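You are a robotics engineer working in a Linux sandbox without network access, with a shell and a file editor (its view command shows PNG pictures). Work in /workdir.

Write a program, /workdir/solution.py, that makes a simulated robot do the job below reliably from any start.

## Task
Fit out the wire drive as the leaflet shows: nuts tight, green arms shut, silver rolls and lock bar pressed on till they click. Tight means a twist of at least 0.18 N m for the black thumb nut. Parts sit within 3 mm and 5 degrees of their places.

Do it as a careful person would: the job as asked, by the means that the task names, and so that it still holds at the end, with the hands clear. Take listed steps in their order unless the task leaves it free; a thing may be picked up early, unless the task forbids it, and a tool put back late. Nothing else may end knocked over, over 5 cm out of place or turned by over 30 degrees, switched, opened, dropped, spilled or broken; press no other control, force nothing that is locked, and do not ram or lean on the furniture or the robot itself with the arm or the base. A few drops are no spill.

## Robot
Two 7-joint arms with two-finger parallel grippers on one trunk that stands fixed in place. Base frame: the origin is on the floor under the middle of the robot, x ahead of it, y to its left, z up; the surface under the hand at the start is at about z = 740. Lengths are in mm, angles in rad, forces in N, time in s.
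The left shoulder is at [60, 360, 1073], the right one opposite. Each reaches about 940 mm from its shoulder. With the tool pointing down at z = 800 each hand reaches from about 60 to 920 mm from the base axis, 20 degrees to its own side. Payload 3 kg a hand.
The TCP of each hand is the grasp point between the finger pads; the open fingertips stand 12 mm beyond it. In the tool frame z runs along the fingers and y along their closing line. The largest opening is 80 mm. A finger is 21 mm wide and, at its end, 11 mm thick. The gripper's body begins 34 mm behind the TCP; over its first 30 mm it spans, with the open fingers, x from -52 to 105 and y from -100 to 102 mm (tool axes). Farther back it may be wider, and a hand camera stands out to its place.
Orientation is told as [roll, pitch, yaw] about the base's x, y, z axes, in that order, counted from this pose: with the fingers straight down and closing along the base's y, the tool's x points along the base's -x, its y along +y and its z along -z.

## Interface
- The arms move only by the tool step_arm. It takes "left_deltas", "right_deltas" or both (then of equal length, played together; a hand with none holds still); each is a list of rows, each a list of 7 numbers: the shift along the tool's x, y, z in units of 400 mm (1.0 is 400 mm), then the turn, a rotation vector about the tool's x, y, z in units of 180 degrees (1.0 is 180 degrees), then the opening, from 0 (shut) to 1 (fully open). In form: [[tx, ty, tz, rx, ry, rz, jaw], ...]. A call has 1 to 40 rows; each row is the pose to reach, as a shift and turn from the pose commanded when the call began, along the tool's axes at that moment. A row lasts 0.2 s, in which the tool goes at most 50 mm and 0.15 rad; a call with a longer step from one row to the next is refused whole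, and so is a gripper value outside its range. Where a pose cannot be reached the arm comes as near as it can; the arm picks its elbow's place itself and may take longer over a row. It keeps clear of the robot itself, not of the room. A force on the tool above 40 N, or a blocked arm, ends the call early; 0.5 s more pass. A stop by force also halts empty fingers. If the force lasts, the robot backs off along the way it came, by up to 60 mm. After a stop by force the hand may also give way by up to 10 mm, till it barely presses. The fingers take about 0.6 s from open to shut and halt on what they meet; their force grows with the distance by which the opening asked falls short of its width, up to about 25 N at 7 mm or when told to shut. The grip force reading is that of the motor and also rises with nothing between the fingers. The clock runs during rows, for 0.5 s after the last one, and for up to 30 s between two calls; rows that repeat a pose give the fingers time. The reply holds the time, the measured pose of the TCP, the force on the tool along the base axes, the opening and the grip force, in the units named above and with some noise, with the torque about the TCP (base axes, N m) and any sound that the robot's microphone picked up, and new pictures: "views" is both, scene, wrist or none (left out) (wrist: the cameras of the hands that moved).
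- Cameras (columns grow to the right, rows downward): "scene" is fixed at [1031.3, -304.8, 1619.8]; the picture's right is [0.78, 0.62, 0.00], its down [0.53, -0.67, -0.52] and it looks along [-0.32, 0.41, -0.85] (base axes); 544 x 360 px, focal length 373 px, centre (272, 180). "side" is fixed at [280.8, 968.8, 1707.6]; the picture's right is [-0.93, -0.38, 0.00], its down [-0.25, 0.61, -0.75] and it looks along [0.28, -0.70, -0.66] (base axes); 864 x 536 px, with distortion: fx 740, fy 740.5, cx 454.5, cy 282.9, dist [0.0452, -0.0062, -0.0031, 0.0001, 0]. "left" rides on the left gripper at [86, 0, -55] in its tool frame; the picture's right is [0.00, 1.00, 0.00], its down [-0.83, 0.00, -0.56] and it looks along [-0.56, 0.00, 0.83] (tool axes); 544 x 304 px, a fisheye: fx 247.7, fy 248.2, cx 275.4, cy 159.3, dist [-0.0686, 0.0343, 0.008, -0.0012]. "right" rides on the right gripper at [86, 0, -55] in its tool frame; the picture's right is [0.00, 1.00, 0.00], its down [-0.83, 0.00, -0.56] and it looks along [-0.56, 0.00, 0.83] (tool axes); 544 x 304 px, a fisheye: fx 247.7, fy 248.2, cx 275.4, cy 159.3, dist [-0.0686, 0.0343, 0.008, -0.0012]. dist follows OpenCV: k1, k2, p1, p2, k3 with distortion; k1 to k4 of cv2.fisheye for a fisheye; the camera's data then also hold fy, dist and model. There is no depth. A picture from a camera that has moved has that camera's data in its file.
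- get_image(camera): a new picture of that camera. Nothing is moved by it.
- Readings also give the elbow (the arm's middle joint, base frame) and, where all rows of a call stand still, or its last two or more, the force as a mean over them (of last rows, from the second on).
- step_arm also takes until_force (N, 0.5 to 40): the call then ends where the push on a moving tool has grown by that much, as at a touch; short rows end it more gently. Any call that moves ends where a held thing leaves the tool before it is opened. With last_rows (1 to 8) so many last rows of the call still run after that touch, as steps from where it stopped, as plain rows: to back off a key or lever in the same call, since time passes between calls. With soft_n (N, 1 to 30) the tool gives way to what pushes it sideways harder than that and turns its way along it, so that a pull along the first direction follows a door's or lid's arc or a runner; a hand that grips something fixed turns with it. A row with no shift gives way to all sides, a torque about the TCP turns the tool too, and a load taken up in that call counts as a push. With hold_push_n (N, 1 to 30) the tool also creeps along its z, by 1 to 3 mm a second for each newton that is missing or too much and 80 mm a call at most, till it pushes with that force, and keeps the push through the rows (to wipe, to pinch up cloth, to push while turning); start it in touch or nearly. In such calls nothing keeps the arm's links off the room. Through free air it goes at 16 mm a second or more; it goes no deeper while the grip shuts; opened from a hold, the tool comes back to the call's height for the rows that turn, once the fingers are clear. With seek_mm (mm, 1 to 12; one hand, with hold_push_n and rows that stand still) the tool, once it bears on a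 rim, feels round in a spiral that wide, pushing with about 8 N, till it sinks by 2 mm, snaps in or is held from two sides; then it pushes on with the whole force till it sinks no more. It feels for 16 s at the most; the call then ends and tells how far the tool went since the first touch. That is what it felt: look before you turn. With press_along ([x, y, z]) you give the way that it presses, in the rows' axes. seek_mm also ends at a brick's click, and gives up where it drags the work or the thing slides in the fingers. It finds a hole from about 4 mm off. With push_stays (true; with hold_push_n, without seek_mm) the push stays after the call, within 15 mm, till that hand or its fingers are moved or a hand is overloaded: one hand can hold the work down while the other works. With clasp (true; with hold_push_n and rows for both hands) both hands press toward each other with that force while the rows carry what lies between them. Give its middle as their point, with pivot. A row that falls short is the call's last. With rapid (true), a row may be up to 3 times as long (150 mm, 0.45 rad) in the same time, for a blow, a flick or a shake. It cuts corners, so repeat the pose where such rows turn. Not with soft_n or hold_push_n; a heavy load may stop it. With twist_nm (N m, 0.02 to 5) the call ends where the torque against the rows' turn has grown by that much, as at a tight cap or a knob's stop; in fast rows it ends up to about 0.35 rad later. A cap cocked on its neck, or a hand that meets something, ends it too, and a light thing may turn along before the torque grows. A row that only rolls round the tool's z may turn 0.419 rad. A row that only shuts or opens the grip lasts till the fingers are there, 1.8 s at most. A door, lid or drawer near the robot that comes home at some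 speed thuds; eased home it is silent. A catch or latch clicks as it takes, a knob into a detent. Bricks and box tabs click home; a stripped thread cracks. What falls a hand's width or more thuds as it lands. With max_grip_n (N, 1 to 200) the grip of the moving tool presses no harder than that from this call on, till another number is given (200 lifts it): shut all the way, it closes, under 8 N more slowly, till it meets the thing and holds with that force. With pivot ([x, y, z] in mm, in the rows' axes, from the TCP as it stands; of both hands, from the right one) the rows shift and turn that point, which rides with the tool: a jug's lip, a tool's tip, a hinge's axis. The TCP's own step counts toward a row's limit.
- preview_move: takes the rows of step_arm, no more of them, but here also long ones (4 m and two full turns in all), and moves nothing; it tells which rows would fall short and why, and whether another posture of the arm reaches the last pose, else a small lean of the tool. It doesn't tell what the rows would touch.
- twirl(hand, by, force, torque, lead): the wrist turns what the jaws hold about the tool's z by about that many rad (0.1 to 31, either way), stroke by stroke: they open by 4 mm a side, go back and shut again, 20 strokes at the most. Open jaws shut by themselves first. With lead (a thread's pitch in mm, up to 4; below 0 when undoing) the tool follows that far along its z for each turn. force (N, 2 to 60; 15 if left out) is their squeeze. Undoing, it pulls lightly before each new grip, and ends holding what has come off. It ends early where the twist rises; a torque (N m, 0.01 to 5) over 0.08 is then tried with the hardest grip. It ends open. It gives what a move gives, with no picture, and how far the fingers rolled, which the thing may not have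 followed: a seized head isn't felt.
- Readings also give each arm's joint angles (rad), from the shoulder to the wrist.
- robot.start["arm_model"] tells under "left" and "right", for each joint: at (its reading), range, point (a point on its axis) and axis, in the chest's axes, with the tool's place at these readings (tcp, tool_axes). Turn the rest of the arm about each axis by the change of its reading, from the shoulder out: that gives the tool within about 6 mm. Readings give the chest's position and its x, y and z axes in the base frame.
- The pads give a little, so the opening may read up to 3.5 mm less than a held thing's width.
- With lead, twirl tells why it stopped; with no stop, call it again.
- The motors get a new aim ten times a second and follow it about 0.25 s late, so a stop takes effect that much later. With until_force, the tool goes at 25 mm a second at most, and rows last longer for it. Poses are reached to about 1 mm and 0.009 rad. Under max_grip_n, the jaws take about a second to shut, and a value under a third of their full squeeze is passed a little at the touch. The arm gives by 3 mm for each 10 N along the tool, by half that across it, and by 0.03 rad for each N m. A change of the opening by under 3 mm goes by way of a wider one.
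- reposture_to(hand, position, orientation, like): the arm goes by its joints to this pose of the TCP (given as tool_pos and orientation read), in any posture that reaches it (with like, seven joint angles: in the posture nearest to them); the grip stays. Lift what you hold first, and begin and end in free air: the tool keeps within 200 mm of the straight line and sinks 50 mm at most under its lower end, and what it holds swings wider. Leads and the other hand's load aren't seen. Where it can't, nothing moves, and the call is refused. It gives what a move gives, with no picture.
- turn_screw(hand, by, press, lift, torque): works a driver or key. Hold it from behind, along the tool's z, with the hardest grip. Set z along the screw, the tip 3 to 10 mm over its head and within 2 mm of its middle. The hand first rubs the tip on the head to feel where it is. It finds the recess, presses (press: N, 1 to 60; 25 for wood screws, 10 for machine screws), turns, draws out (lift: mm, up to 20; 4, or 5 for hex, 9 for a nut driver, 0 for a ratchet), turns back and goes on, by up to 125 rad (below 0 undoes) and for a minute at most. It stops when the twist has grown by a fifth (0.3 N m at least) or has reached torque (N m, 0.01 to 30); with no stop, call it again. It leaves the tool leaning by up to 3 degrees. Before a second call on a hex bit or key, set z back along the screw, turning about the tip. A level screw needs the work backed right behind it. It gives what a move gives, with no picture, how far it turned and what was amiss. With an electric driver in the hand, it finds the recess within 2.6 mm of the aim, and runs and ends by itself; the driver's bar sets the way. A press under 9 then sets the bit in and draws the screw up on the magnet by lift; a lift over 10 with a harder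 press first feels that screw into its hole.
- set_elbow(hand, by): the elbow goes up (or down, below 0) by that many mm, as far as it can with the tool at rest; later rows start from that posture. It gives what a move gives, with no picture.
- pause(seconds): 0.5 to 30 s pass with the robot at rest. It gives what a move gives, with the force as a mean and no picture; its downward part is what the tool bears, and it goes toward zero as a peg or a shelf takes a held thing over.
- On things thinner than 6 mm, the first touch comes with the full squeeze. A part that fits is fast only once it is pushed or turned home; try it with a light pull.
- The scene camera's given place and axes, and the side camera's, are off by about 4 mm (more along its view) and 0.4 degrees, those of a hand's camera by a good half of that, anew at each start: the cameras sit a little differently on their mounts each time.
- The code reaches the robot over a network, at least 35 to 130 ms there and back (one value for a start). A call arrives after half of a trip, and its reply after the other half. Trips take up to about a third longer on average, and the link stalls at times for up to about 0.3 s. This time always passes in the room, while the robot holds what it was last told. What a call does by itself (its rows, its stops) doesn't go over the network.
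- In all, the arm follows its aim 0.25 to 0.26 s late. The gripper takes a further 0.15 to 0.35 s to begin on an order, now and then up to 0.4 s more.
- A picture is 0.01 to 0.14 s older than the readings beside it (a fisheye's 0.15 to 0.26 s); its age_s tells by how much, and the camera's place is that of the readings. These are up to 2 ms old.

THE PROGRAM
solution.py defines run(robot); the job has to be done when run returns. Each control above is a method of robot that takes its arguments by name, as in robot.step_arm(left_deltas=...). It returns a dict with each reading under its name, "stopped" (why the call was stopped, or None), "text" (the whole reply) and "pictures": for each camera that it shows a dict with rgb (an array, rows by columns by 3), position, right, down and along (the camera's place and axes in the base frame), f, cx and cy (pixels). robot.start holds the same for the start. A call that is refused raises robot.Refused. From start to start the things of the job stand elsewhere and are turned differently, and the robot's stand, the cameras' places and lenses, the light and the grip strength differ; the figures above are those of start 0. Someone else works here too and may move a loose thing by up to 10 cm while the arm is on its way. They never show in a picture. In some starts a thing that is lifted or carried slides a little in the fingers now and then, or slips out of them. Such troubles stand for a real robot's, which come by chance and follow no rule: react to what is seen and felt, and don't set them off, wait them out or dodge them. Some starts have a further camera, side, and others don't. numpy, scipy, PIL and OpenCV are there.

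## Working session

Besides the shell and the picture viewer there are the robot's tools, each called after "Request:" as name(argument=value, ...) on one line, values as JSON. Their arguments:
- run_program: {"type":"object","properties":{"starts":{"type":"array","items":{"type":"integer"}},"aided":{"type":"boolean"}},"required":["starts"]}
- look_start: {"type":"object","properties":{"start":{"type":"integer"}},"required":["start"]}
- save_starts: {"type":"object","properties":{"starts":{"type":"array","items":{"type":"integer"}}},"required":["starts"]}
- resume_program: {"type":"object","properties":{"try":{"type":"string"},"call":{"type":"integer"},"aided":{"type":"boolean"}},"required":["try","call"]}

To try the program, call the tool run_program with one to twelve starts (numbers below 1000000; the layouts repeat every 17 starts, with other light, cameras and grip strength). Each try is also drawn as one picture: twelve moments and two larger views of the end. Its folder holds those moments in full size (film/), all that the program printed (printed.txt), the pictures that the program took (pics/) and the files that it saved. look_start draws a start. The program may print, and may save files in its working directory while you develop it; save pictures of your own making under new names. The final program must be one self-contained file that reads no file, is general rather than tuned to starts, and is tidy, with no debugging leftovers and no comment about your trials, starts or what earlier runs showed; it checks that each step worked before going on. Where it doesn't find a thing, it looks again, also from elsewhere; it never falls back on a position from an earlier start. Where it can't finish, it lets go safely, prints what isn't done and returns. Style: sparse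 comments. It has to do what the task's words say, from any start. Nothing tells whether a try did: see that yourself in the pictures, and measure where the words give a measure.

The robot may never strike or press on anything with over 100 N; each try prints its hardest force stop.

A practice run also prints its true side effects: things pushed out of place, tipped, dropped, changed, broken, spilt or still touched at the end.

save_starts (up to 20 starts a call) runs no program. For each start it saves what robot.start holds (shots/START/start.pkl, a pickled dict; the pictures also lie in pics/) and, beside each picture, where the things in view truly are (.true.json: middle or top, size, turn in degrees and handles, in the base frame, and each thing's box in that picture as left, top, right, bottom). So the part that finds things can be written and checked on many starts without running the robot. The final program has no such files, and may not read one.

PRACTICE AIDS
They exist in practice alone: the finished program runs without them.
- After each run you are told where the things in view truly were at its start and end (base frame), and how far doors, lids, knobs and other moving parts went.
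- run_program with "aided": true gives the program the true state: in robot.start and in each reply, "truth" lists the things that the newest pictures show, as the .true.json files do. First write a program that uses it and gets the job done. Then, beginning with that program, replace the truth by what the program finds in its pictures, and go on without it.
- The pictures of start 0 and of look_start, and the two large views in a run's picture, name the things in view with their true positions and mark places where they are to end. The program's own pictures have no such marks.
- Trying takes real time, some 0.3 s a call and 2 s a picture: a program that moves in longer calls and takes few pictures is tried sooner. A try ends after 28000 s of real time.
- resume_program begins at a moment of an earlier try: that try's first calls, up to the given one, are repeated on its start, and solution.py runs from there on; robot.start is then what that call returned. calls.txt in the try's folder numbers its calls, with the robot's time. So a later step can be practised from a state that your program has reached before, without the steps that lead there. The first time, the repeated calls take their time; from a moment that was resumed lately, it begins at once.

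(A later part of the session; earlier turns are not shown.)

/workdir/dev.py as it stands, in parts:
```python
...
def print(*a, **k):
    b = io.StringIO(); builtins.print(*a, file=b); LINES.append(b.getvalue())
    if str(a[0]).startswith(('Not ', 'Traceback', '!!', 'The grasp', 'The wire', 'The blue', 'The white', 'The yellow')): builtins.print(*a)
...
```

View /workdir/runs/052_start525/film.png

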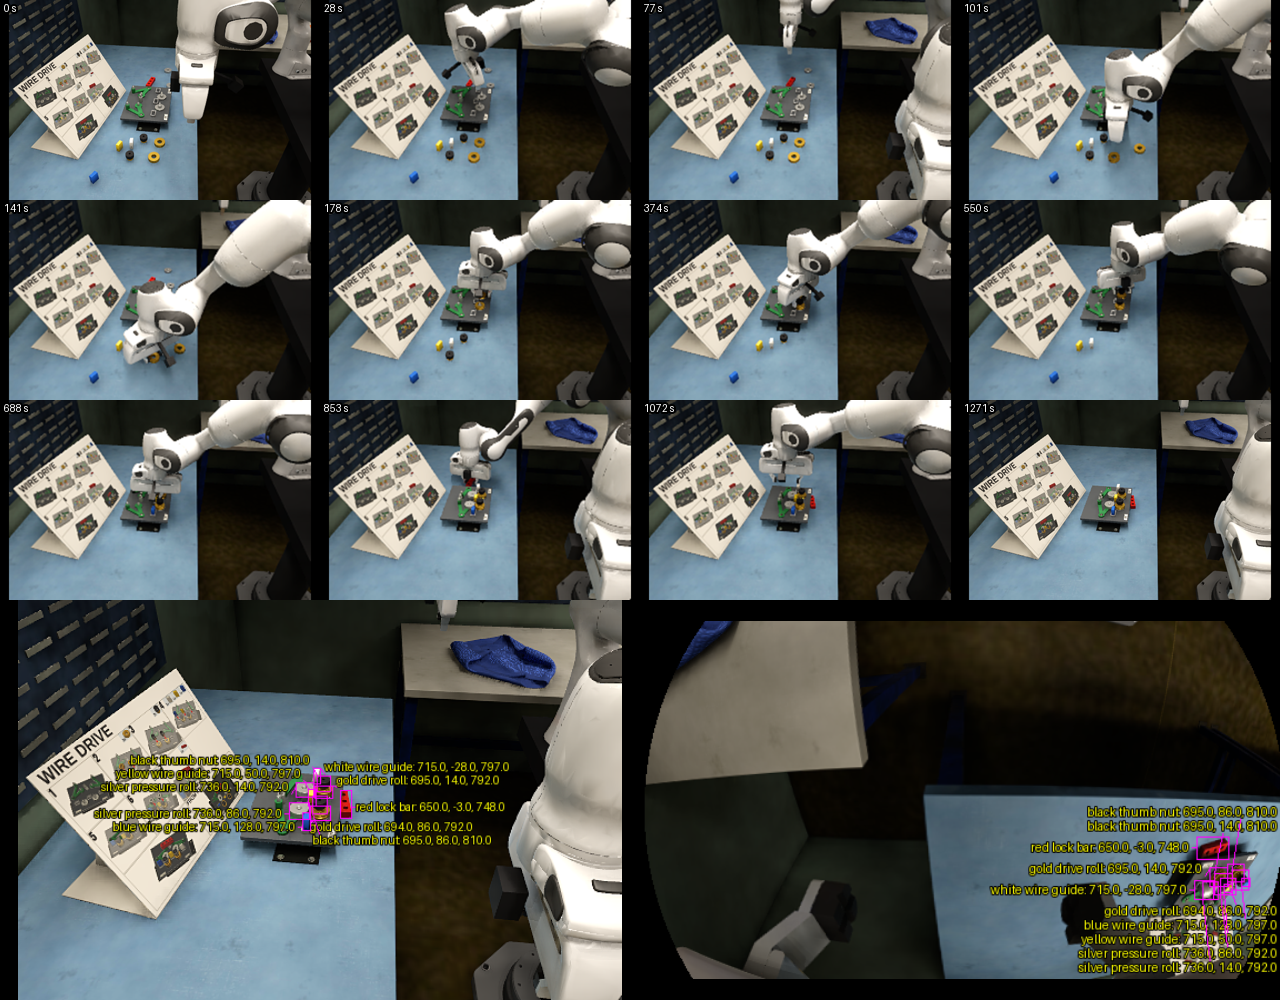

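```bash
cd /workdir && cat src/c_stray.py src/c_scene.py
```

```text
# ---------------------------------------------------------------- parts that have fallen

LYING = [frame(), frame(roll=PI), frame(pitch=PI / 2), frame(roll=PI / 2)]
HOLE_HEIGHT = -5


def laid_down(kind, pose, level):
    """The nearest pose in which the part lies flat at this level."""
    up = pose[2, :3]
    axis = np.argmax(np.abs(up))
    face = np.eye(3)[axis] * np.sign(up[axis])
    if kind.round:
        face = np.array([0, 0, np.sign(up[2])]) if abs(up[2]) > 0.7 else up * [1, 1, 0]
    flat = turned(pose, 0, turn_between(pose[:3, :3] @ face, (0, 0, 1)))
    flat[2, 3] += level - apply(flat, kind.corners)[:, 2].min()
    return flat


def pale_on_plate(view, greys, bare):
    """Lit or shaded, a pale part is warmer in tint than the plate; returns that mask, shade and green cast."""
    light = view.image.mean(2)
    shade = light / np.median(light[bare])
    warm, green = np.moveaxis(view.casts - np.percentile(view.casts[bare], 40, 0), 2, 0)
    creamy = (warm > np.where(shade < 0.5, 0.09, 0.04)) & (green < 0.1) & (shade > 0.25)
    shiny = (light > 240) | (shade > 1.5) & (grow(ndimage.binary_opening(creamy, iterations=2), 8) > 0)
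    return ndimage.binary_opening(greys & (creamy | shiny)), shade, green


class Evidence:
    """What a view tells of a part in an unknown pose: pixels count for it or against it."""

    def __init__(self, scene, view, kind):
        def covered(bodies, margin=2):
            return grow(view.cover(bodies), margin) > 0

        self.view, self.kind = view, kind
        masks, light = view.colours(), view.image.mean(2)
        parts, arms = [part.body for part in scene.parts()], scene.drive_bodies()[1:]
        drive, known = covered(scene.drive_bodies()), covered(parts + scene.leaflet)
        plate = covered([(DRIVE[:1], scene.drive)], 0) & view.clear
        scene.note_free(view, masks['bench'] & ~drive)
        beyond = ~drive & ~map_value(scene.extent(), view.on_level(view.camera.pixels, scene.bench))
        lit = np.median(light[masks['bench']] if masks['bench'].any() else light)
        masks['dark'] |= light < 0.3 * lit
        greys = plate & (masks['pale'] | masks['dark'])
        pale, shade, green = pale_on_plate(view, greys, greys & ~known if (greys & ~known).any() else view.clear)
        masks['pale'] = masks['pale'] & ~drive | pale
        masks['dark'] &= ~drive | plate & (shade < 0.5)
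        twins = covered([part.body for part in scene.parts() if part.kind.colour == kind.colour] + scene.leaflet)
        favour, against = 1.0 * ~(beyond | twins), np.where(plate, -0.6, np.where(drive, -0.2, -1.0))
        if kind.colour == 'pale':
            metal = [(DRIVE[3:], scene.drive)] + [(shapes[-3:], pose) for shapes, pose in arms]
            favour[covered(metal, 3) & ~covered(parts, 0)] *= 0.3
            favour[known & (shade < 1.1)] = 0
            # It may look dark in the hand's shadow, and green beside an arm.
            against[masks['dark'] & ~drive & ~beyond | plate & ((shade < 0.25) | (green > 0.1) & ~covered(arms))] = 0
        elif kind not in (BAR, BLUE):
            favour[known] = 0
        if kind is SILVER:
            # Bare metal mirrors what is round it.
            against[drive & ~plate & (shade > 0.7) & ~masks['bench']] = 0
            against[masks['bench'] & (light < 0.8 * lit)] = -0.3
        self.weights = {colour: np.float32(np.where(masks[colour], favour, against * ~known) * view.clear)
                        for colour in kind.coats}
        self.votes = np.max(list(self.weights.values()), 0)
        self.plate, self.beside = plate, masks['bench'] | drive | known | beyond

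    def spots(self, scene):
        """Places of blobs that could be the part."""
        labels, count = ndimage.label(ndimage.binary_opening(self.votes > 0.5, iterations=2))
        for blob in (labels == k + 1 for k in range(count)):
            level = scene.drive[2, 3] if self.plate[blob].mean() > 0.5 else scene.bench
            spot = self.view.on_level(np.argwhere(blob).mean(0)[::-1], level + 10)
            distance = length(spot - self.view.eye)
            area = blob.sum() * (distance / self.view.camera.focal[0]) ** 2
            rim = (grow(blob, 6) > grow(blob, 2)) & self.view.clear
            if distance < 420 and 150 < area < 3 * np.prod(sorted(self.kind.size)[1:]):
                if self.beside[rim].mean() > 0.5:
                    yield spot

    def support(self, pose):
        """The sum of the weights under the part's silhouette, and its area, both in mm2."""
        eye = apply(inverse(pose), self.view.eye)
        layers = sorted(zip(self.kind.shapes, self.kind.coats),
                        key=lambda layer: abs((layer[0].low + layer[0].high) / 2 - eye[2]))
        origin = np.round(self.view.project(pose[:3, 3])) - 80
        taken, total = np.zeros((161, 161), np.uint8), 0.0
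        for shape, colour in layers:
            before = taken.copy()
            self.view.paint(taken, apply(pose, shape.corners), origin)
            rows, cols = np.nonzero(taken > before)
            total += ndimage.map_coordinates(self.weights[colour], [rows + origin[1], cols + origin[0]], order=0).sum()
        return np.array([total, taken.sum()]) * (length(eye) / self.view.camera.focal[0]) ** 2


def climb(merit, pose, steps):
    best = merit(pose)
    for shift, turn in steps:
        moves = [move for move in np.diag(np.repeat([shift, turn], 3)) if move.any()]
        for _ in range(8):
            start = best
            for move, sign in itertools.product(moves, (1, -1)):
                trial = turned(pose, sign * move[:3], sign * move[3:])
                if (value := merit(trial)) > best:
                    best, pose = value, trial
            if best == start:
                break
    return best, pose


def hole_shows(view, pose):
    """How plainly the view shows the wire hole of a guide in this pose."""
    side = np.sign(pose[:3, 0] @ (view.eye - pose[:3, 3]))
    hole = apply(pose, (12 * side, 0, HOLE_HEIGHT))
    facing = side * pose[:3, 0] @ (view.eye - hole) / length(view.eye - hole)
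    return (facing > 0.2) * view.sample(view.dots, hole[None])[0]


def fit_stray(scene, views, kind, spot):
    """The best pose for a part that lies anyhow near the spot."""
    clues = [Evidence(scene, view, kind) for view in views]
    grid = lattice(range(-45, 46, 3), range(-45, 46, 3), range(6, 76, 3)) + [*spot[:2], scene.bench]
    votes = sum(clue.view.sample(cv2.blur(clue.votes, (15, 15)), grid) for clue in clues)
    middle = grid[np.argmax(ndimage.uniform_filter(votes.reshape(31, 31, -1), 3))]

    def merit(pose):
        return sum(clue.support(pose)[0] for clue in clues)

    def refined(guess, slack=(3, 3, 3, 0.2, 0.2, 0.2), reaches=(5, 3, 2), bonus=0.0):
        pose, share = align_part(views, kind, guess, slack, scene.bodies(), reaches)
        total, area = sum(clue.support(pose) for clue in clues)
        depths = scene.intrusion(apply(pose, kind.filling))
        overlap = max(depths.max() - 3, 0) / 20 + 3 * max(np.mean(depths > 0) - 0.3, 0)
        afloat = 0.15 * (depths.max() < -6)
        return Part(kind, pose, (total / max(area, 1) + share) / 2 + bonus - overlap - afloat, tumbled=True)

    if kind.round:
        starts = LYING[:1 + (kind is NUT)] + [frame(yaw=k * PI / 4) @ LYING[2] for k in range(8 if kind is NUT else 4)]
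    else:
        starts = [frame(yaw=k * PI / 4) @ lying for k in range(4) for lying in (LYING[0], *LYING[2:])]
    rough = [climb(merit, frame(*middle) @ start, [(5, 0), (3, 0.3)]) for start in starts]
    fits = []
    for _, pose in sorted(rough, key=lambda found: -found[0])[:4]:
        _, pose = climb(merit, pose, [(2, 0.15), (1, 0.07)])
        fits.append(refined(pose))
        for level in (scene.bench, scene.drive[2, 3]):
            flat = laid_down(kind, pose, level)
            if abs(flat[2, 3] - pose[2, 3]) < 7:
                fits.append(refined(flat, (3, 3, 0, 0, 0, 0.2), bonus=0.06))
    best = max(fits, key=lambda part: part.score)
    best = max(best, refined(best.pose, reaches=(8, 6, 4, 3, 2)), key=lambda part: part.score)
    if kind in GUIDES:
        best.pose = max(best.pose, best.pose @ frame(roll=PI),
                        key=lambda pose: sum(hole_shows(view, pose) for view in views))
    return best


def find_slide(view, load, others):
    """How far a held part has slid along the fingers; None if it isn't seen to be held squarely."""
    def slid(by):
        return view.tool @ frame(z=by) @ load.pose

    if load.kind in GUIDES:
        slides = np.arange(-12, 10.1, 0.5)
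        marks = np.array([hole_shows(view, slid(by)) for by in slides])
        slide = np.median(slides[marks > 0.8 * marks.max()]) if marks.max() > 0.3 else None
        return slide if slide is not None and slide > -6 else None
    fits = [align_part([view], load.kind, slid(by), (0.7, 0.7, 3, 0, 0.04, 0), others, axes=view.tool[:3, :3])
            for by in (0, 3, -3, 6, 9)]
    slides = np.array([(pose - slid(0))[:3, 3] @ view.tool[:3, 2] for pose, _ in fits])
    shares = np.array([share for _, share in fits]) - 0.005 * np.abs(slides)
    return slides[shares.argmax()] if shares.max() > 0.45 else None


# ---------------------------------------------------------------- the bench and what is on it

CELL = 2.5
MAP_ORIGIN = np.array([250.0, -750.0])
MAP_SHAPE = (400, 640)
MAP_POINTS = np.indices(MAP_SHAPE).transpose(1, 2, 0) * CELL + MAP_ORIGIN


def map_level(z):
    return np.dstack([MAP_POINTS, np.full(MAP_SHAPE, float(z))])


def map_value(grid, points):
    cells = np.round((points[..., :2] - MAP_ORIGIN) / CELL).astype(int)
    return grid[np.clip(cells[..., 0], 0, MAP_SHAPE[0] - 1), np.clip(cells[..., 1], 0, MAP_SHAPE[1] - 1)]


def draw_outline(grid, points, origin, value=1, cell=CELL):
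    cells = np.round((points[:, 1::-1] - origin[::-1]) / cell * 16).astype(np.int32)
    cv2.fillConvexPoly(grid, cv2.convexHull(cells), float(value), shift=4)


def resting_poses(kind):
    """The ways in which a part can lie, each with its lowest point at z = 0."""
    yaws = [0.0] if kind.round else np.arange(0, PI, PI / 12)
    return [frame(0, 0, kind.size[2] / 2, yaw) for yaw in yaws]


def match_outline(view, votes, known, kind, rests, pixels):
    """Slides a part, as seen from straight above, over a blob; returns the best match.

    Walls take on the bench's colour, so the top face counts most.
    """
    top = apply(rests[0], kind.corners)[:, 2].max()
    spots = view.on_level(pixels, top)[:, :2]
    middle = spots.mean(0)
    slant = (view.eye[:2] - middle) / (view.eye[2] - top)
    half = int(max(kind.size) * 0.55 + max(kind.size) * min(length(slant), 2.5) + 8)
    low, high = spots.min(0) - half, spots.max(0) + half + 1
    points = np.dstack(np.meshgrid(*map(np.arange, low, high), top, indexing='ij'))
    votes, known = view.sample(votes * known, points), view.sample(known.astype(np.float32), points)
    best = Part(kind, rests[0], 0)
    for rest in rests:
        corners = apply(rest, kind.corners)
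        depth = top - corners[:, 2:]
        flat = corners[:, :2] + (view.eye[:2] - middle - corners[:, :2]) * depth / (view.eye[2] - top + depth)
        face, whole = np.zeros((2, 2 * half + 1, 2 * half + 1), np.uint8)
        draw_outline(face, flat[depth[:, 0] < 5], np.full(2, -half), cell=1)
        draw_outline(whole, flat, np.full(2, -half), cell=1)
        inside, ring = face + 0.15 * (whole - face), grow(whole, 4) - grow(whole, 1)
        hits, seen, spill, seen_ring = (
            cv2.matchTemplate(image, np.float32(stencil / stencil.sum()), cv2.TM_CCORR)
            for stencil in (inside, ring) for image in (votes, known))
        score = hits / np.maximum(seen, 0.5) - 1.5 * spill / (seen_ring + 0.1) - 0.2 * (1 - seen)
        cell = np.unravel_index(score.argmax(), score.shape)
        if score[cell] > best.score:
            best = Part(kind, frame(*(low + half + cell)) @ rest, float(score[cell]))
    return best


def refine_on_bench(view, part, others):
    pose, share = align_part([view], part.kind, part.pose, (3, 3, 0, 0, 0, 0.3), others, (4, 2.5, 2))
    return Part(part.kind, pose, (part.score + share) / 2)


def best_apart(parts):
    """Of parts that claim the same place, or are one seen twice, keeps the best match; best first."""
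    kept = []
    for part in sorted(parts, key=lambda part: -part.score - part.tumbled):
        if not any(part.overlaps(other) or part.kind is other.kind and length(part.centre - other.centre) < 22
                   for other in kept):
            kept.append(part)
    return kept


class Scene:
    def __init__(self, bench):
        self.bench = bench
        self.drive = None
        self.arm_angles = {1: ARM_OPEN, -1: ARM_OPEN}
        self.leaflet = []
        self.loose = []
        self.fitted = {}
        self.free = np.zeros(MAP_SHAPE, bool)
        self.paper_edge = np.zeros((0, 2))

    def seat_pose(self, seat):
        return self.drive @ frame(*seat.place, PI / 2)

    def drive_bodies(self, drive=None, angles=None):
        drive = self.drive if drive is None else drive
        angles = angles or self.arm_angles
        return [(DRIVE, drive)] + [(ARMS[side], drive @ arm_frame(side, angles[side])) for side in ARMS]

    def parts(self):
        return self.loose + list(self.fitted.values())

    def bodies(self, without=None):
        return self.drive_bodies() + self.leaflet + [part.body for part in self.parts() if part is not without]

    def intrusion(self, points):
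        """How deep each point lies in the bench or anything known."""
        depths = [shape.depths(apply(inverse(pose), points))
                  for shapes, pose in self.bodies() for shape in shapes if shape.solid]
        return np.max([self.bench - points[:, 2], *depths], 0)

    def extent(self):
        """A map of the bench's whole top."""
        labels, _ = ndimage.label(ndimage.binary_opening(self.free, iterations=2))
        sizes = np.bincount(labels.ravel())
        grid = np.zeros(MAP_SHAPE, np.uint8)
        draw_outline(grid, MAP_POINTS[self.free & (labels > 0) & (sizes[labels] > 0.2 * sizes[1:].max())], MAP_ORIGIN)
        return grid > 0

    def open_arms(self):
        return [side for side, angle in self.arm_angles.items() if abs(angle) > 0.025]

    def drive_clear(self):
        return all(part.centre[2] < self.drive[2, 3] for part in self.loose)

    def missing(self, kind):
        return (sum(seat.kind is kind and seat not in self.fitted for seat in SEATS)
                - sum(part.kind is kind for part in self.loose))

    def heights(self, without=None, margins=(1, 2, 4)):
        """Height maps with the obstacles widened by so many cells."""
        grid = np.full(MAP_SHAPE, self.bench, np.float32)
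        solids = [apply(pose, shape.corners) for shapes, pose in self.bodies(without) for shape in shapes]
        for corners in sorted(solids, key=lambda corners: corners[:, 2].max()):
            draw_outline(grid, corners, MAP_ORIGIN, corners[:, 2].max())
        return [grow(grid, cells) for cells in margins]

    def spot_drive(self, view):
        """Finds the two open green arms in a view from above."""
        z = self.bench + PLATE_HEIGHT
        green = view.sample(view.colours()['green'], map_level(z + 5)).astype(np.float32)
        best = 0.5
        for yaw in np.arange(-PI, PI, PI / 45):
            stencil = np.zeros((101, 101), np.float32)
            for shapes, pose in self.drive_bodies(frame(yaw=yaw))[1:]:
                for shape in shapes:
                    draw_outline(stencil, apply(pose, shape.corners), np.full(2, -50 * CELL), 1)
            _, score, _, (col, row) = cv2.minMaxLoc(
                cv2.matchTemplate(green + np.float32(0.01), stencil, cv2.TM_CCORR_NORMED))
            if score > best:
                best, self.drive = score, frame(*MAP_POINTS[row + 50, col + 50], z, yaw)
        return self.drive is not None

    def fit_drive(self, views, reaches, place=False, mount=False):
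        """Fits the arms' angles and, if asked, the drive's place and the camera's mount."""
        camera = views[0].camera
        drive, angles, old_mount = self.drive, self.arm_angles, camera.mount
        slack = np.r_[0.2, 0.2, np.array([20, 20, 10, 0.1])[:4 * place],
                      np.array([3, 3, 3, 0.006, 0.006, 0.006])[:6 * mount]]

        def model(x):
            self.arm_angles = {1: angles[1] + x[0], -1: angles[-1] + x[1]}
            if place:
                self.drive = drive @ frame(*x[2:6])
                self.bench = self.drive[2, 3] - PLATE_HEIGHT
            if mount:
                camera.mount = old_mount @ nudge(x[-6:-3], x[-3:])
            return self.drive_bodies()

        return align(views, model, slack, reaches, [part.body for part in self.parts()])[1]

    def measure_arms(self, view):
        green = view.colours()['green']
        spine = np.vstack([np.linspace((0, 0), end, 12) for end in (ROLL_PIN, HANDLE)])

        def cover(side, angle):
            points = np.c_[spine * [1, side], np.full(len(spine), 5.9)]
            return view.sample(green, apply(self.drive @ arm_frame(side, angle), points)).sum()

        angles = np.arange(-0.1, 1.1, 0.02)
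        for side in ARMS:
            counts = np.array([cover(side, angle) for angle in angles])
            self.arm_angles[side] = np.median(angles[counts >= counts.max() - 2])
        self.fit_drive([view], (8, 5, 3, 2))

    def note_leaflet(self, view, masks, off_drive):
        """Fits the leaflet's foot to the line along which paper meets the bench."""
        labels, count = ndimage.label(masks['pale'] & off_drive)
        depth = np.maximum(-(view.camera.rays @ view.pose[2, :3]), 0.2)
        areas = ndimage.sum(((view.eye[2] - self.bench) / view.camera.focal[0]) ** 2 / depth ** 3,
                            labels, np.arange(count + 1))
        paper = (areas > 6000)[labels] & (labels > 0)
        rows, cols = np.nonzero(paper & (grow(masks['bench'], 1) > 0))
        points = view.on_level(np.c_[cols, rows], self.bench)[:, :2]
        near = length(points - self.drive[:2, 3]) < 500
        self.paper_edge = np.unique(np.vstack([self.paper_edge, np.round(points[near] / 3) * 3]), axis=0)
        best, foot = 25, None
        for yaw in np.arange(-0.8, 0.8, 0.01):
            back = self.paper_edge @ [np.cos(yaw), np.sin(yaw)]
            counts = np.convolve(np.bincount(np.clip(back / 2, 0, None).astype(int), minlength=3), [1, 1, 1], 'same')
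            if counts.max() > best:
                best, foot = counts.max(), frame(yaw=yaw) @ frame(2 * counts.argmax() + 1, 0, self.bench)
        if foot is None:
            return
        local = apply(inverse(foot), np.c_[self.paper_edge, np.full(len(self.paper_edge), self.bench)])
        middle = np.median(local[np.abs(local[:, 0]) < 4, 1])
        spans = np.arange(0, 420, CELL)
        ends = []
        for side in (-1, 1):
            probe = apply(foot, np.c_[spans * 0 + 14, middle + side * spans, spans * 0])
            bare = np.r_[map_value(self.free, probe), True].argmax()
            ends.append(middle + side * bare * CELL)
        if ends[1] - ends[0] < 100:
            return
        steps = [block(96 + 0.05 * z, np.mean(ends), 193 - 0.7 * z, ends[1] - ends[0], z, z + 12)
                 for z in range(0, 265, 12)]
        self.leaflet = [(steps, foot)]

    def note_free(self, view, bench):
        plain = cv2.erode(np.uint8(bench), np.ones((3, 3)))
        in_range = length(map_level(self.bench) - view.eye) < 3 * (view.eye[2] - self.bench)
        self.free |= (view.sample(plain, map_level(self.bench)) > 0) & in_range

    def note(self, view):
        """Updates the free bench, the leaflet and the loose parts from one view."""
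        masks = view.colours()
        drive = self.drive_bodies() + [part.body for part in self.fitted.values()]
        off_drive = grow(view.cover(drive), 3) == 0
        self.note_free(view, masks['bench'] & off_drive)
        if view.eye[2] > self.bench + 180:
            self.note_leaflet(view, masks, off_drive)
        known = view.clear & off_drive & (grow(view.cover(self.leaflet), 2) == 0)
        found = self.find_parts(view, masks, known)
        kept = []
        for old in self.loose:
            top = apply(old.pose, old.kind.filling)
            top = top[top[:, 2] > top[:, 2].max() - 1]
            if not (self.shows(view, old, known) and view.sample(masks['bench'], top).mean() > 0.6):
                kept.append(old)
        self.loose = []
        for part in best_apart(found + kept):
            if self.missing(part.kind) > 0 or part.score > 0.8 or part.tumbled:
                self.loose.append(part)
        return found

    def in_range(self, view, point, stretch=1.0):
        return length(point - view.eye) < stretch * min(430, 2.2 * (view.eye[2] - self.bench))

    def find_parts(self, view, masks, known):
        matches = []
        for kind in KINDS:
            mask = cv2.morphologyEx(np.uint8(masks[kind.colour] & known), cv2.MORPH_OPEN, np.ones((3, 3)))
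            votes = ndimage.binary_fill_holes(mask)
            labels, count = ndimage.label(votes)
            for blob in (labels == k + 1 for k in range(count)):
                matches += self.match_blob(view, np.float32(votes), known, kind, blob, masks['bench'])
        refined = [refine_on_bench(view, part, self.drive_bodies()) for part in matches
                   if not any(other.score > part.score + 0.1 and other.overlaps(part) for other in matches)]
        return [part for part in best_apart(refined) if part.score > 0.68 and self.shows(view, part, known)]

    def match_blob(self, view, votes, known, kind, blob, bench):
        """Matches for a blob of one colour, which may be made of up to three parts."""
        for _ in range(3):
            pixels = np.argwhere(blob)[:, ::-1]
            if len(pixels) < 25:
                return
            spot = view.on_level(pixels.mean(0), self.bench)
            area = len(pixels) * (length(spot - view.eye) / view.camera.focal[0]) ** 2
            if not (0.3 * kind.size[0] * kind.size[1] < area < 5000 and self.in_range(view, spot, 1.15)
                    and bench[(grow(blob, 4) > 0) & ~blob].mean() > 0.2):
                return
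            rests = [frame(z=self.bench) @ rest for rest in resting_poses(kind)]
            part = match_outline(view, votes, known, kind, rests, pixels)
            if part.score < 0.55:
                return
            yield part
            blob = blob & (grow(view.cover([part.body]), 2) == 0)

    def shows(self, view, part, known):
        """Whether enough of the part is in the picture to tell what and where it is."""
        points = apply(part.pose, part.kind.corners * 1.15)
        return (view.sample(view.camera.in_lens, points).all() and self.in_range(view, part.centre)
                and view.sample(known, apply(part.pose, part.kind.filling)).mean() > 0.85)
```

```bash
cd /workdir && cat > mont.py <<'E'
import sys, glob, cv2, numpy as np
run, lo, hi = sys.argv[1], int(sys.argv[2]), int(sys.argv[3])
fs = [f for f in sorted(glob.glob(f'{run}/pics/*.png')) if lo <= int(f.split('/')[-1].split('_')[0]) <= hi]
ims = []
for f in fs:
    im = cv2.resize(cv2.imread(f), (408, 228)); cv2.putText(im, f.split('/')[-1][:-4], (3, 14), 0, 0.5, (0, 255, 255), 1); ims.append(im)
while len(ims) % 4: ims.append(np.zeros_like(ims[0]))
cv2.imwrite('v/a.png', np.vstack([np.hstack(ims[i:i + 4]) for i in range(0, len(ims), 4)]))
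print(len(fs))
E
python3 mont.py runs/052_start525 202 246; cat t68.py; sed -n 1,314p src/a_shapes.py | grep -n "DRIVE\|BAR\|PLATE" 
```

```text
18
exec(open('t67.py').read().split("if __name__")[0])
import cProfile,pstats
pr=cProfile.Profile();pr.enable();print(one((7,sc.drive@frame(-13,1,6,yaw=1)@frame(pitch=1e-3))));pr.disable()
pstats.Stats(pr).sort_stats('cumtime').print_stats(14)
197:        turns = np.where(z > side, 2 * (up[..., 2] < 0), 1 + ((y > x) & (self is BAR)))
216:BAR = Kind('lock bar', 'red', (78, 22, 16), [block(0, 0, 78, 22, -8, 8, 'tbs')], 7, faces_alike=True)
217:KINDS = (GOLD, NUT, BLUE, YELLOW, WHITE, SILVER, BAR)
221:PLATE_HEIGHT = 40
230:              block(-12.9, 0, 170, 215, -PLATE_HEIGHT, -10),
231:              block(-32, 0, 82, 280, -PLATE_HEIGHT, -35),
256:DRIVE = drive_shapes()
281:BAR_SEAT = Seat('lock bar', BAR, (18.7, 0, 32), 13.5, 12, clicks=True)
282:SEATS = GOLD_SEATS + NUT_SEATS + GUIDE_SEATS + SILVER_SEATS + [BAR_SEAT]
```

View /workdir/v/a.png

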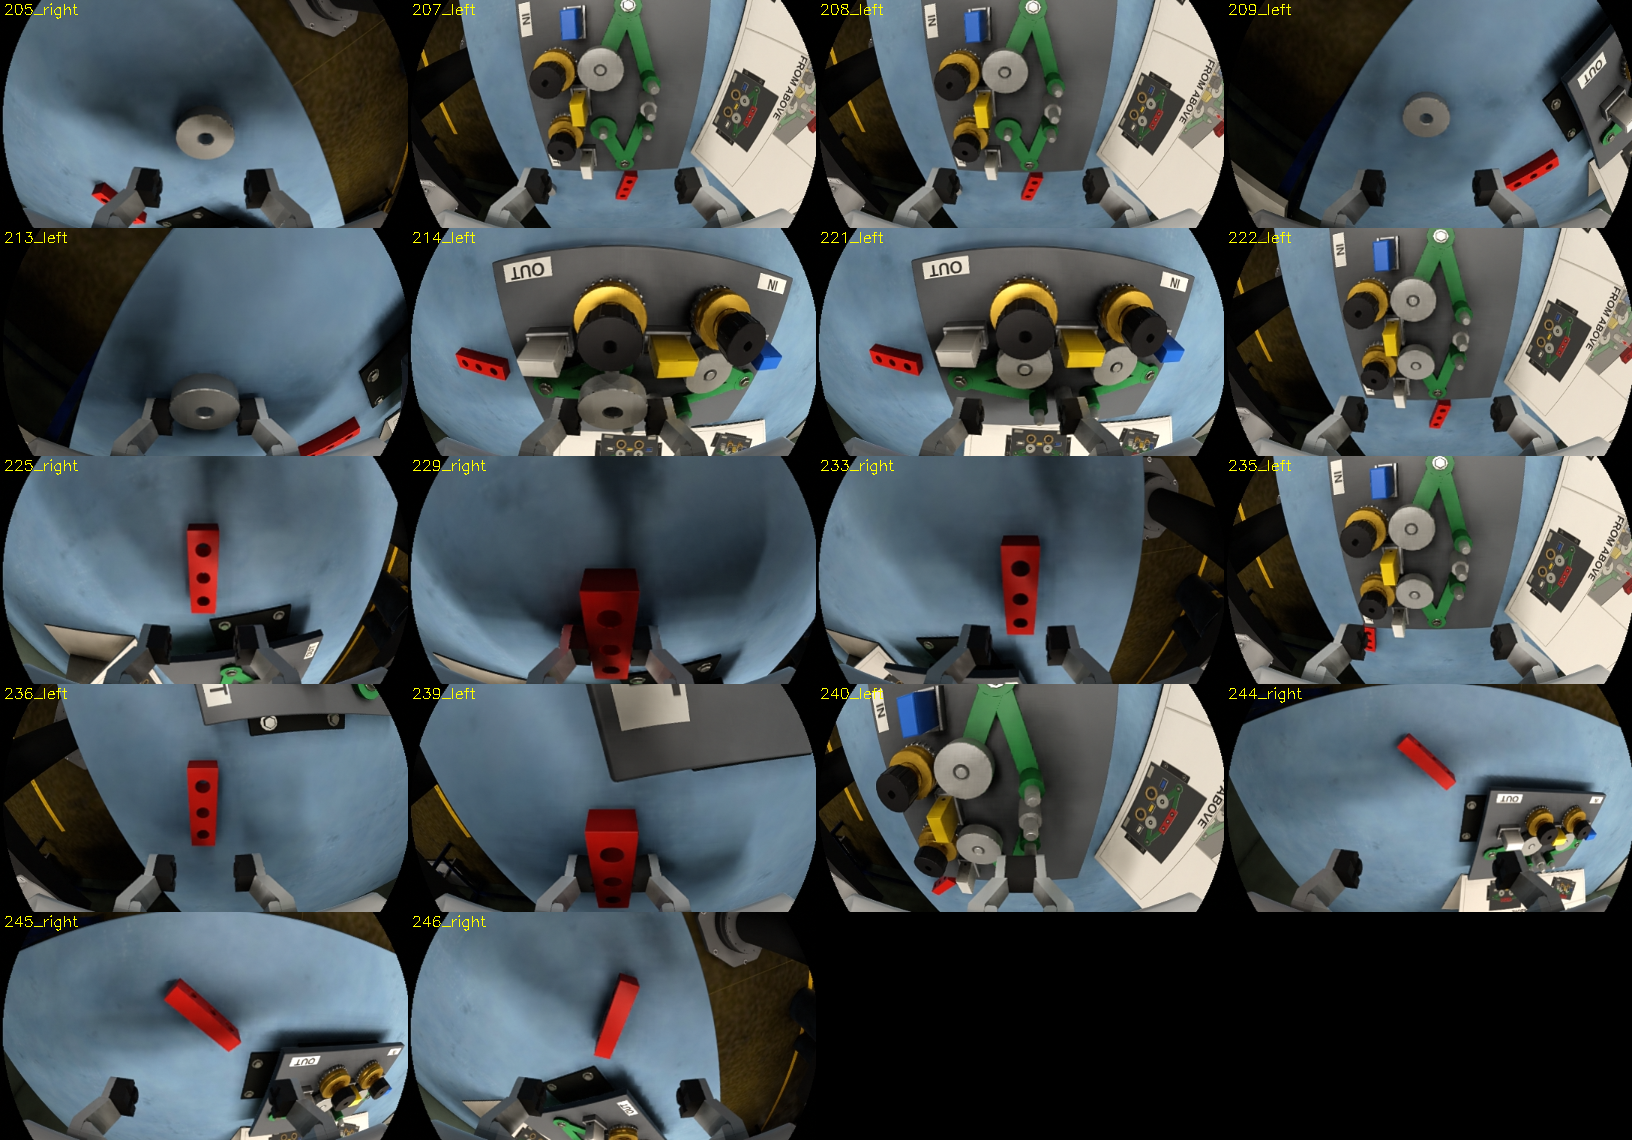

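```bash
cd /workdir && python3 mont.py runs/052_start525 247 300; cat t67.py; sed -n 218,290p src/a_shapes.py
```

```text
30
from rp import *
from multiprocessing import Pool
R=Run('051_start424');job=job_from(R);sc=job.scene;base=R.scene(209)
def stage(n):
    sc.fitted={s:Part(s.kind,sc.seat_pose(s)) for s in SEATS[:n]};sc.arm_angles={1:0.,-1:0.} if n>=7 else {1:ARM_OPEN,-1:ARM_OPEN};sc.loose=[]
def samples(n,count):
    stage(n);kind=SEATS[n].kind;rng=np.random.default_rng(n);out=[]
    while len(out)<count:
        lying=LYING[rng.choice([0,0,0,2] if kind in (SILVER,GOLD) else [0,0,3] if kind is BAR else [0,1,2,3,3])]
        pose=laid_down(kind,sc.drive@frame(rng.uniform(-70,30),rng.uniform(-95,95),0,rng.uniform(0,2*PI))@lying,sc.drive[2,3])
        if sc.intrusion(apply(pose,kind.filling)+[0,0,.2]).max()<0.3: out.append((n,pose))
    return out
def one(a):
    n,pose=a;stage(n);part=Part(SEATS[n].kind,pose,.8,True);sc.loose=[part];t=time.time()
    roomy,tight=sc.heights(part),sc.heights(part,margins=(0,1,2))
    for k,(H,f) in enumerate([(roomy,0),(roomy,1),(roomy,2),(roomy,3),(tight,3)]):
        if f<2 and not part.upright: continue
        g=job.plan_grasp(part,H,f)
        if g: break
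    return n,SEATS[n].label,apply(inverse(sc.drive),part.centre).round(),pose[2,:3].round(),k if g else None,g and (g.hand.name,g.stance.round(2),round(g.opening)),round(time.time()-t)
if __name__=='__main__':
    A=[(7,pickle.load(open('p424.pkl','rb')))]+[(n,sc.drive@frame(x,y,6,yaw=1)@frame(pitch=1e-3)) for n,x,y in ((7,-13,1),(7,-11,0),(8,-11,-4),(7,-15,0),(7,-10,4),(8,-9.5,-7))]
    for r in Pool(2).imap(one,A):
        print(*r[1:5],r[5] if r[4] in (4,) else '',r[6],flush=True)

# The drive's frame lies on top of its plate, midway between the arms' pivots; x points
# from the gears to the handles and y to the side marked IN.
PLATE_HEIGHT = 40
PIVOT_Y = 92
ARM_OPEN = PI / 4
ROLL_PIN = np.array([-24.6, -55.9])
HANDLE = np.array([18.6, -67.8])


def drive_shapes():
    shapes = [block(-12.9, 0, 184.2, 228.8, -10, 0, 't'),
              block(-12.9, 0, 170, 215, -PLATE_HEIGHT, -10),
              block(-32, 0, 82, 280, -PLATE_HEIGHT, -35),
              disc(18.8, 0, 7.9, 0, 23.9, 'tsb'), disc(18.8, 0, 4.2, 23.9, 37.5, 'ts')]
    for y in (-88.3, 88.3):
        shapes.append(block(-95, y, 12.5, 34.5, 0, 0.1, 't', solid=False))
    for y in (-36, 36):
        shapes += [disc(-65.5, y, 19.6, 0, 6.3, 't'), disc(-65.5, y, 7.6, 6.3, 17.8, 'tsb'),
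                   disc(-65.5, y, 2.9, 17.8, 32, 'ts')]
    for y in (-78, 0, 78):
        shapes += [block(-45.1, y, 18.7, 30.7, 0, 9.2, 't'),
                   block(-45.1, y, 14, 25.9, 9.1, 9.2, 't', solid=False)]
    return shapes


def arm_shapes(side):
    pin, handle = ROLL_PIN * [1, side], HANDLE * [1, side]
    return [disc(0, 0, 12, 0, 5.9, 't'), disc(*pin, 15, 0, 5.9, 't'),
            link(pin, 16, 0, 5.9, 't'), link(handle, 13.8, 0, 5.9, 't'),
            disc(*handle, 7.8, 0, 23.6, 'ts'), disc(*handle, 4.3, 23.6, 35.6, 'ts'),
            disc(*pin, 3.9, 5.9, 19, 'ts'), disc(0, 0, 6, 5.9, 10)]


def arm_frame(side, angle):
    return frame(0, side * PIVOT_Y, 0, side * angle)


DRIVE = drive_shapes()
ARMS = {1: arm_shapes(1), -1: arm_shapes(-1)}


@dataclass(eq=False)
class Seat:
    label: str
    kind: Kind
    place: tuple
    lead_in: float
    push: float
    clicks: bool = False
    hand_yaw: float = -PI / 2


# In the leaflet's order; lead_in is the height above its place at which a part meets it.
GOLD_SEATS = [Seat('left gold roll', GOLD, (-65.5, 36, 12.2), 26, 6),
              Seat('right gold roll', GOLD, (-65.5, -36, 12.2), 26, 6)]
NUT_SEATS = [Seat('left thumb nut', NUT, (-65.5, 36, 30.2), 14, 4),
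             Seat('right thumb nut', NUT, (-65.5, -36, 30.2), 14, 4)]
GUIDE_SEATS = [Seat('blue guide', BLUE, (-45.1, 78, 17), 9.2, 6),
               Seat('white guide', WHITE, (-45.1, -78, 17), 9.2, 6),
               Seat('yellow guide', YELLOW, (-45.1, 0, 17), 9.2, 6)]
SILVER_SEATS = [Seat('left silver roll', SILVER, (-24.6, 36.1, 12), 13, 12, True, 0),
                Seat('right silver roll', SILVER, (-24.6, -36.1, 12), 13, 12, True, 0)]
BAR_SEAT = Seat('lock bar', BAR, (18.7, 0, 32), 13.5, 12, clicks=True)
SEATS = GOLD_SEATS + NUT_SEATS + GUIDE_SEATS + SILVER_SEATS + [BAR_SEAT]


@dataclass(eq=False)
class Part:
    kind: Kind
    pose: np.ndarray
    score: float = 1.0
    tumbled: bool = False
```

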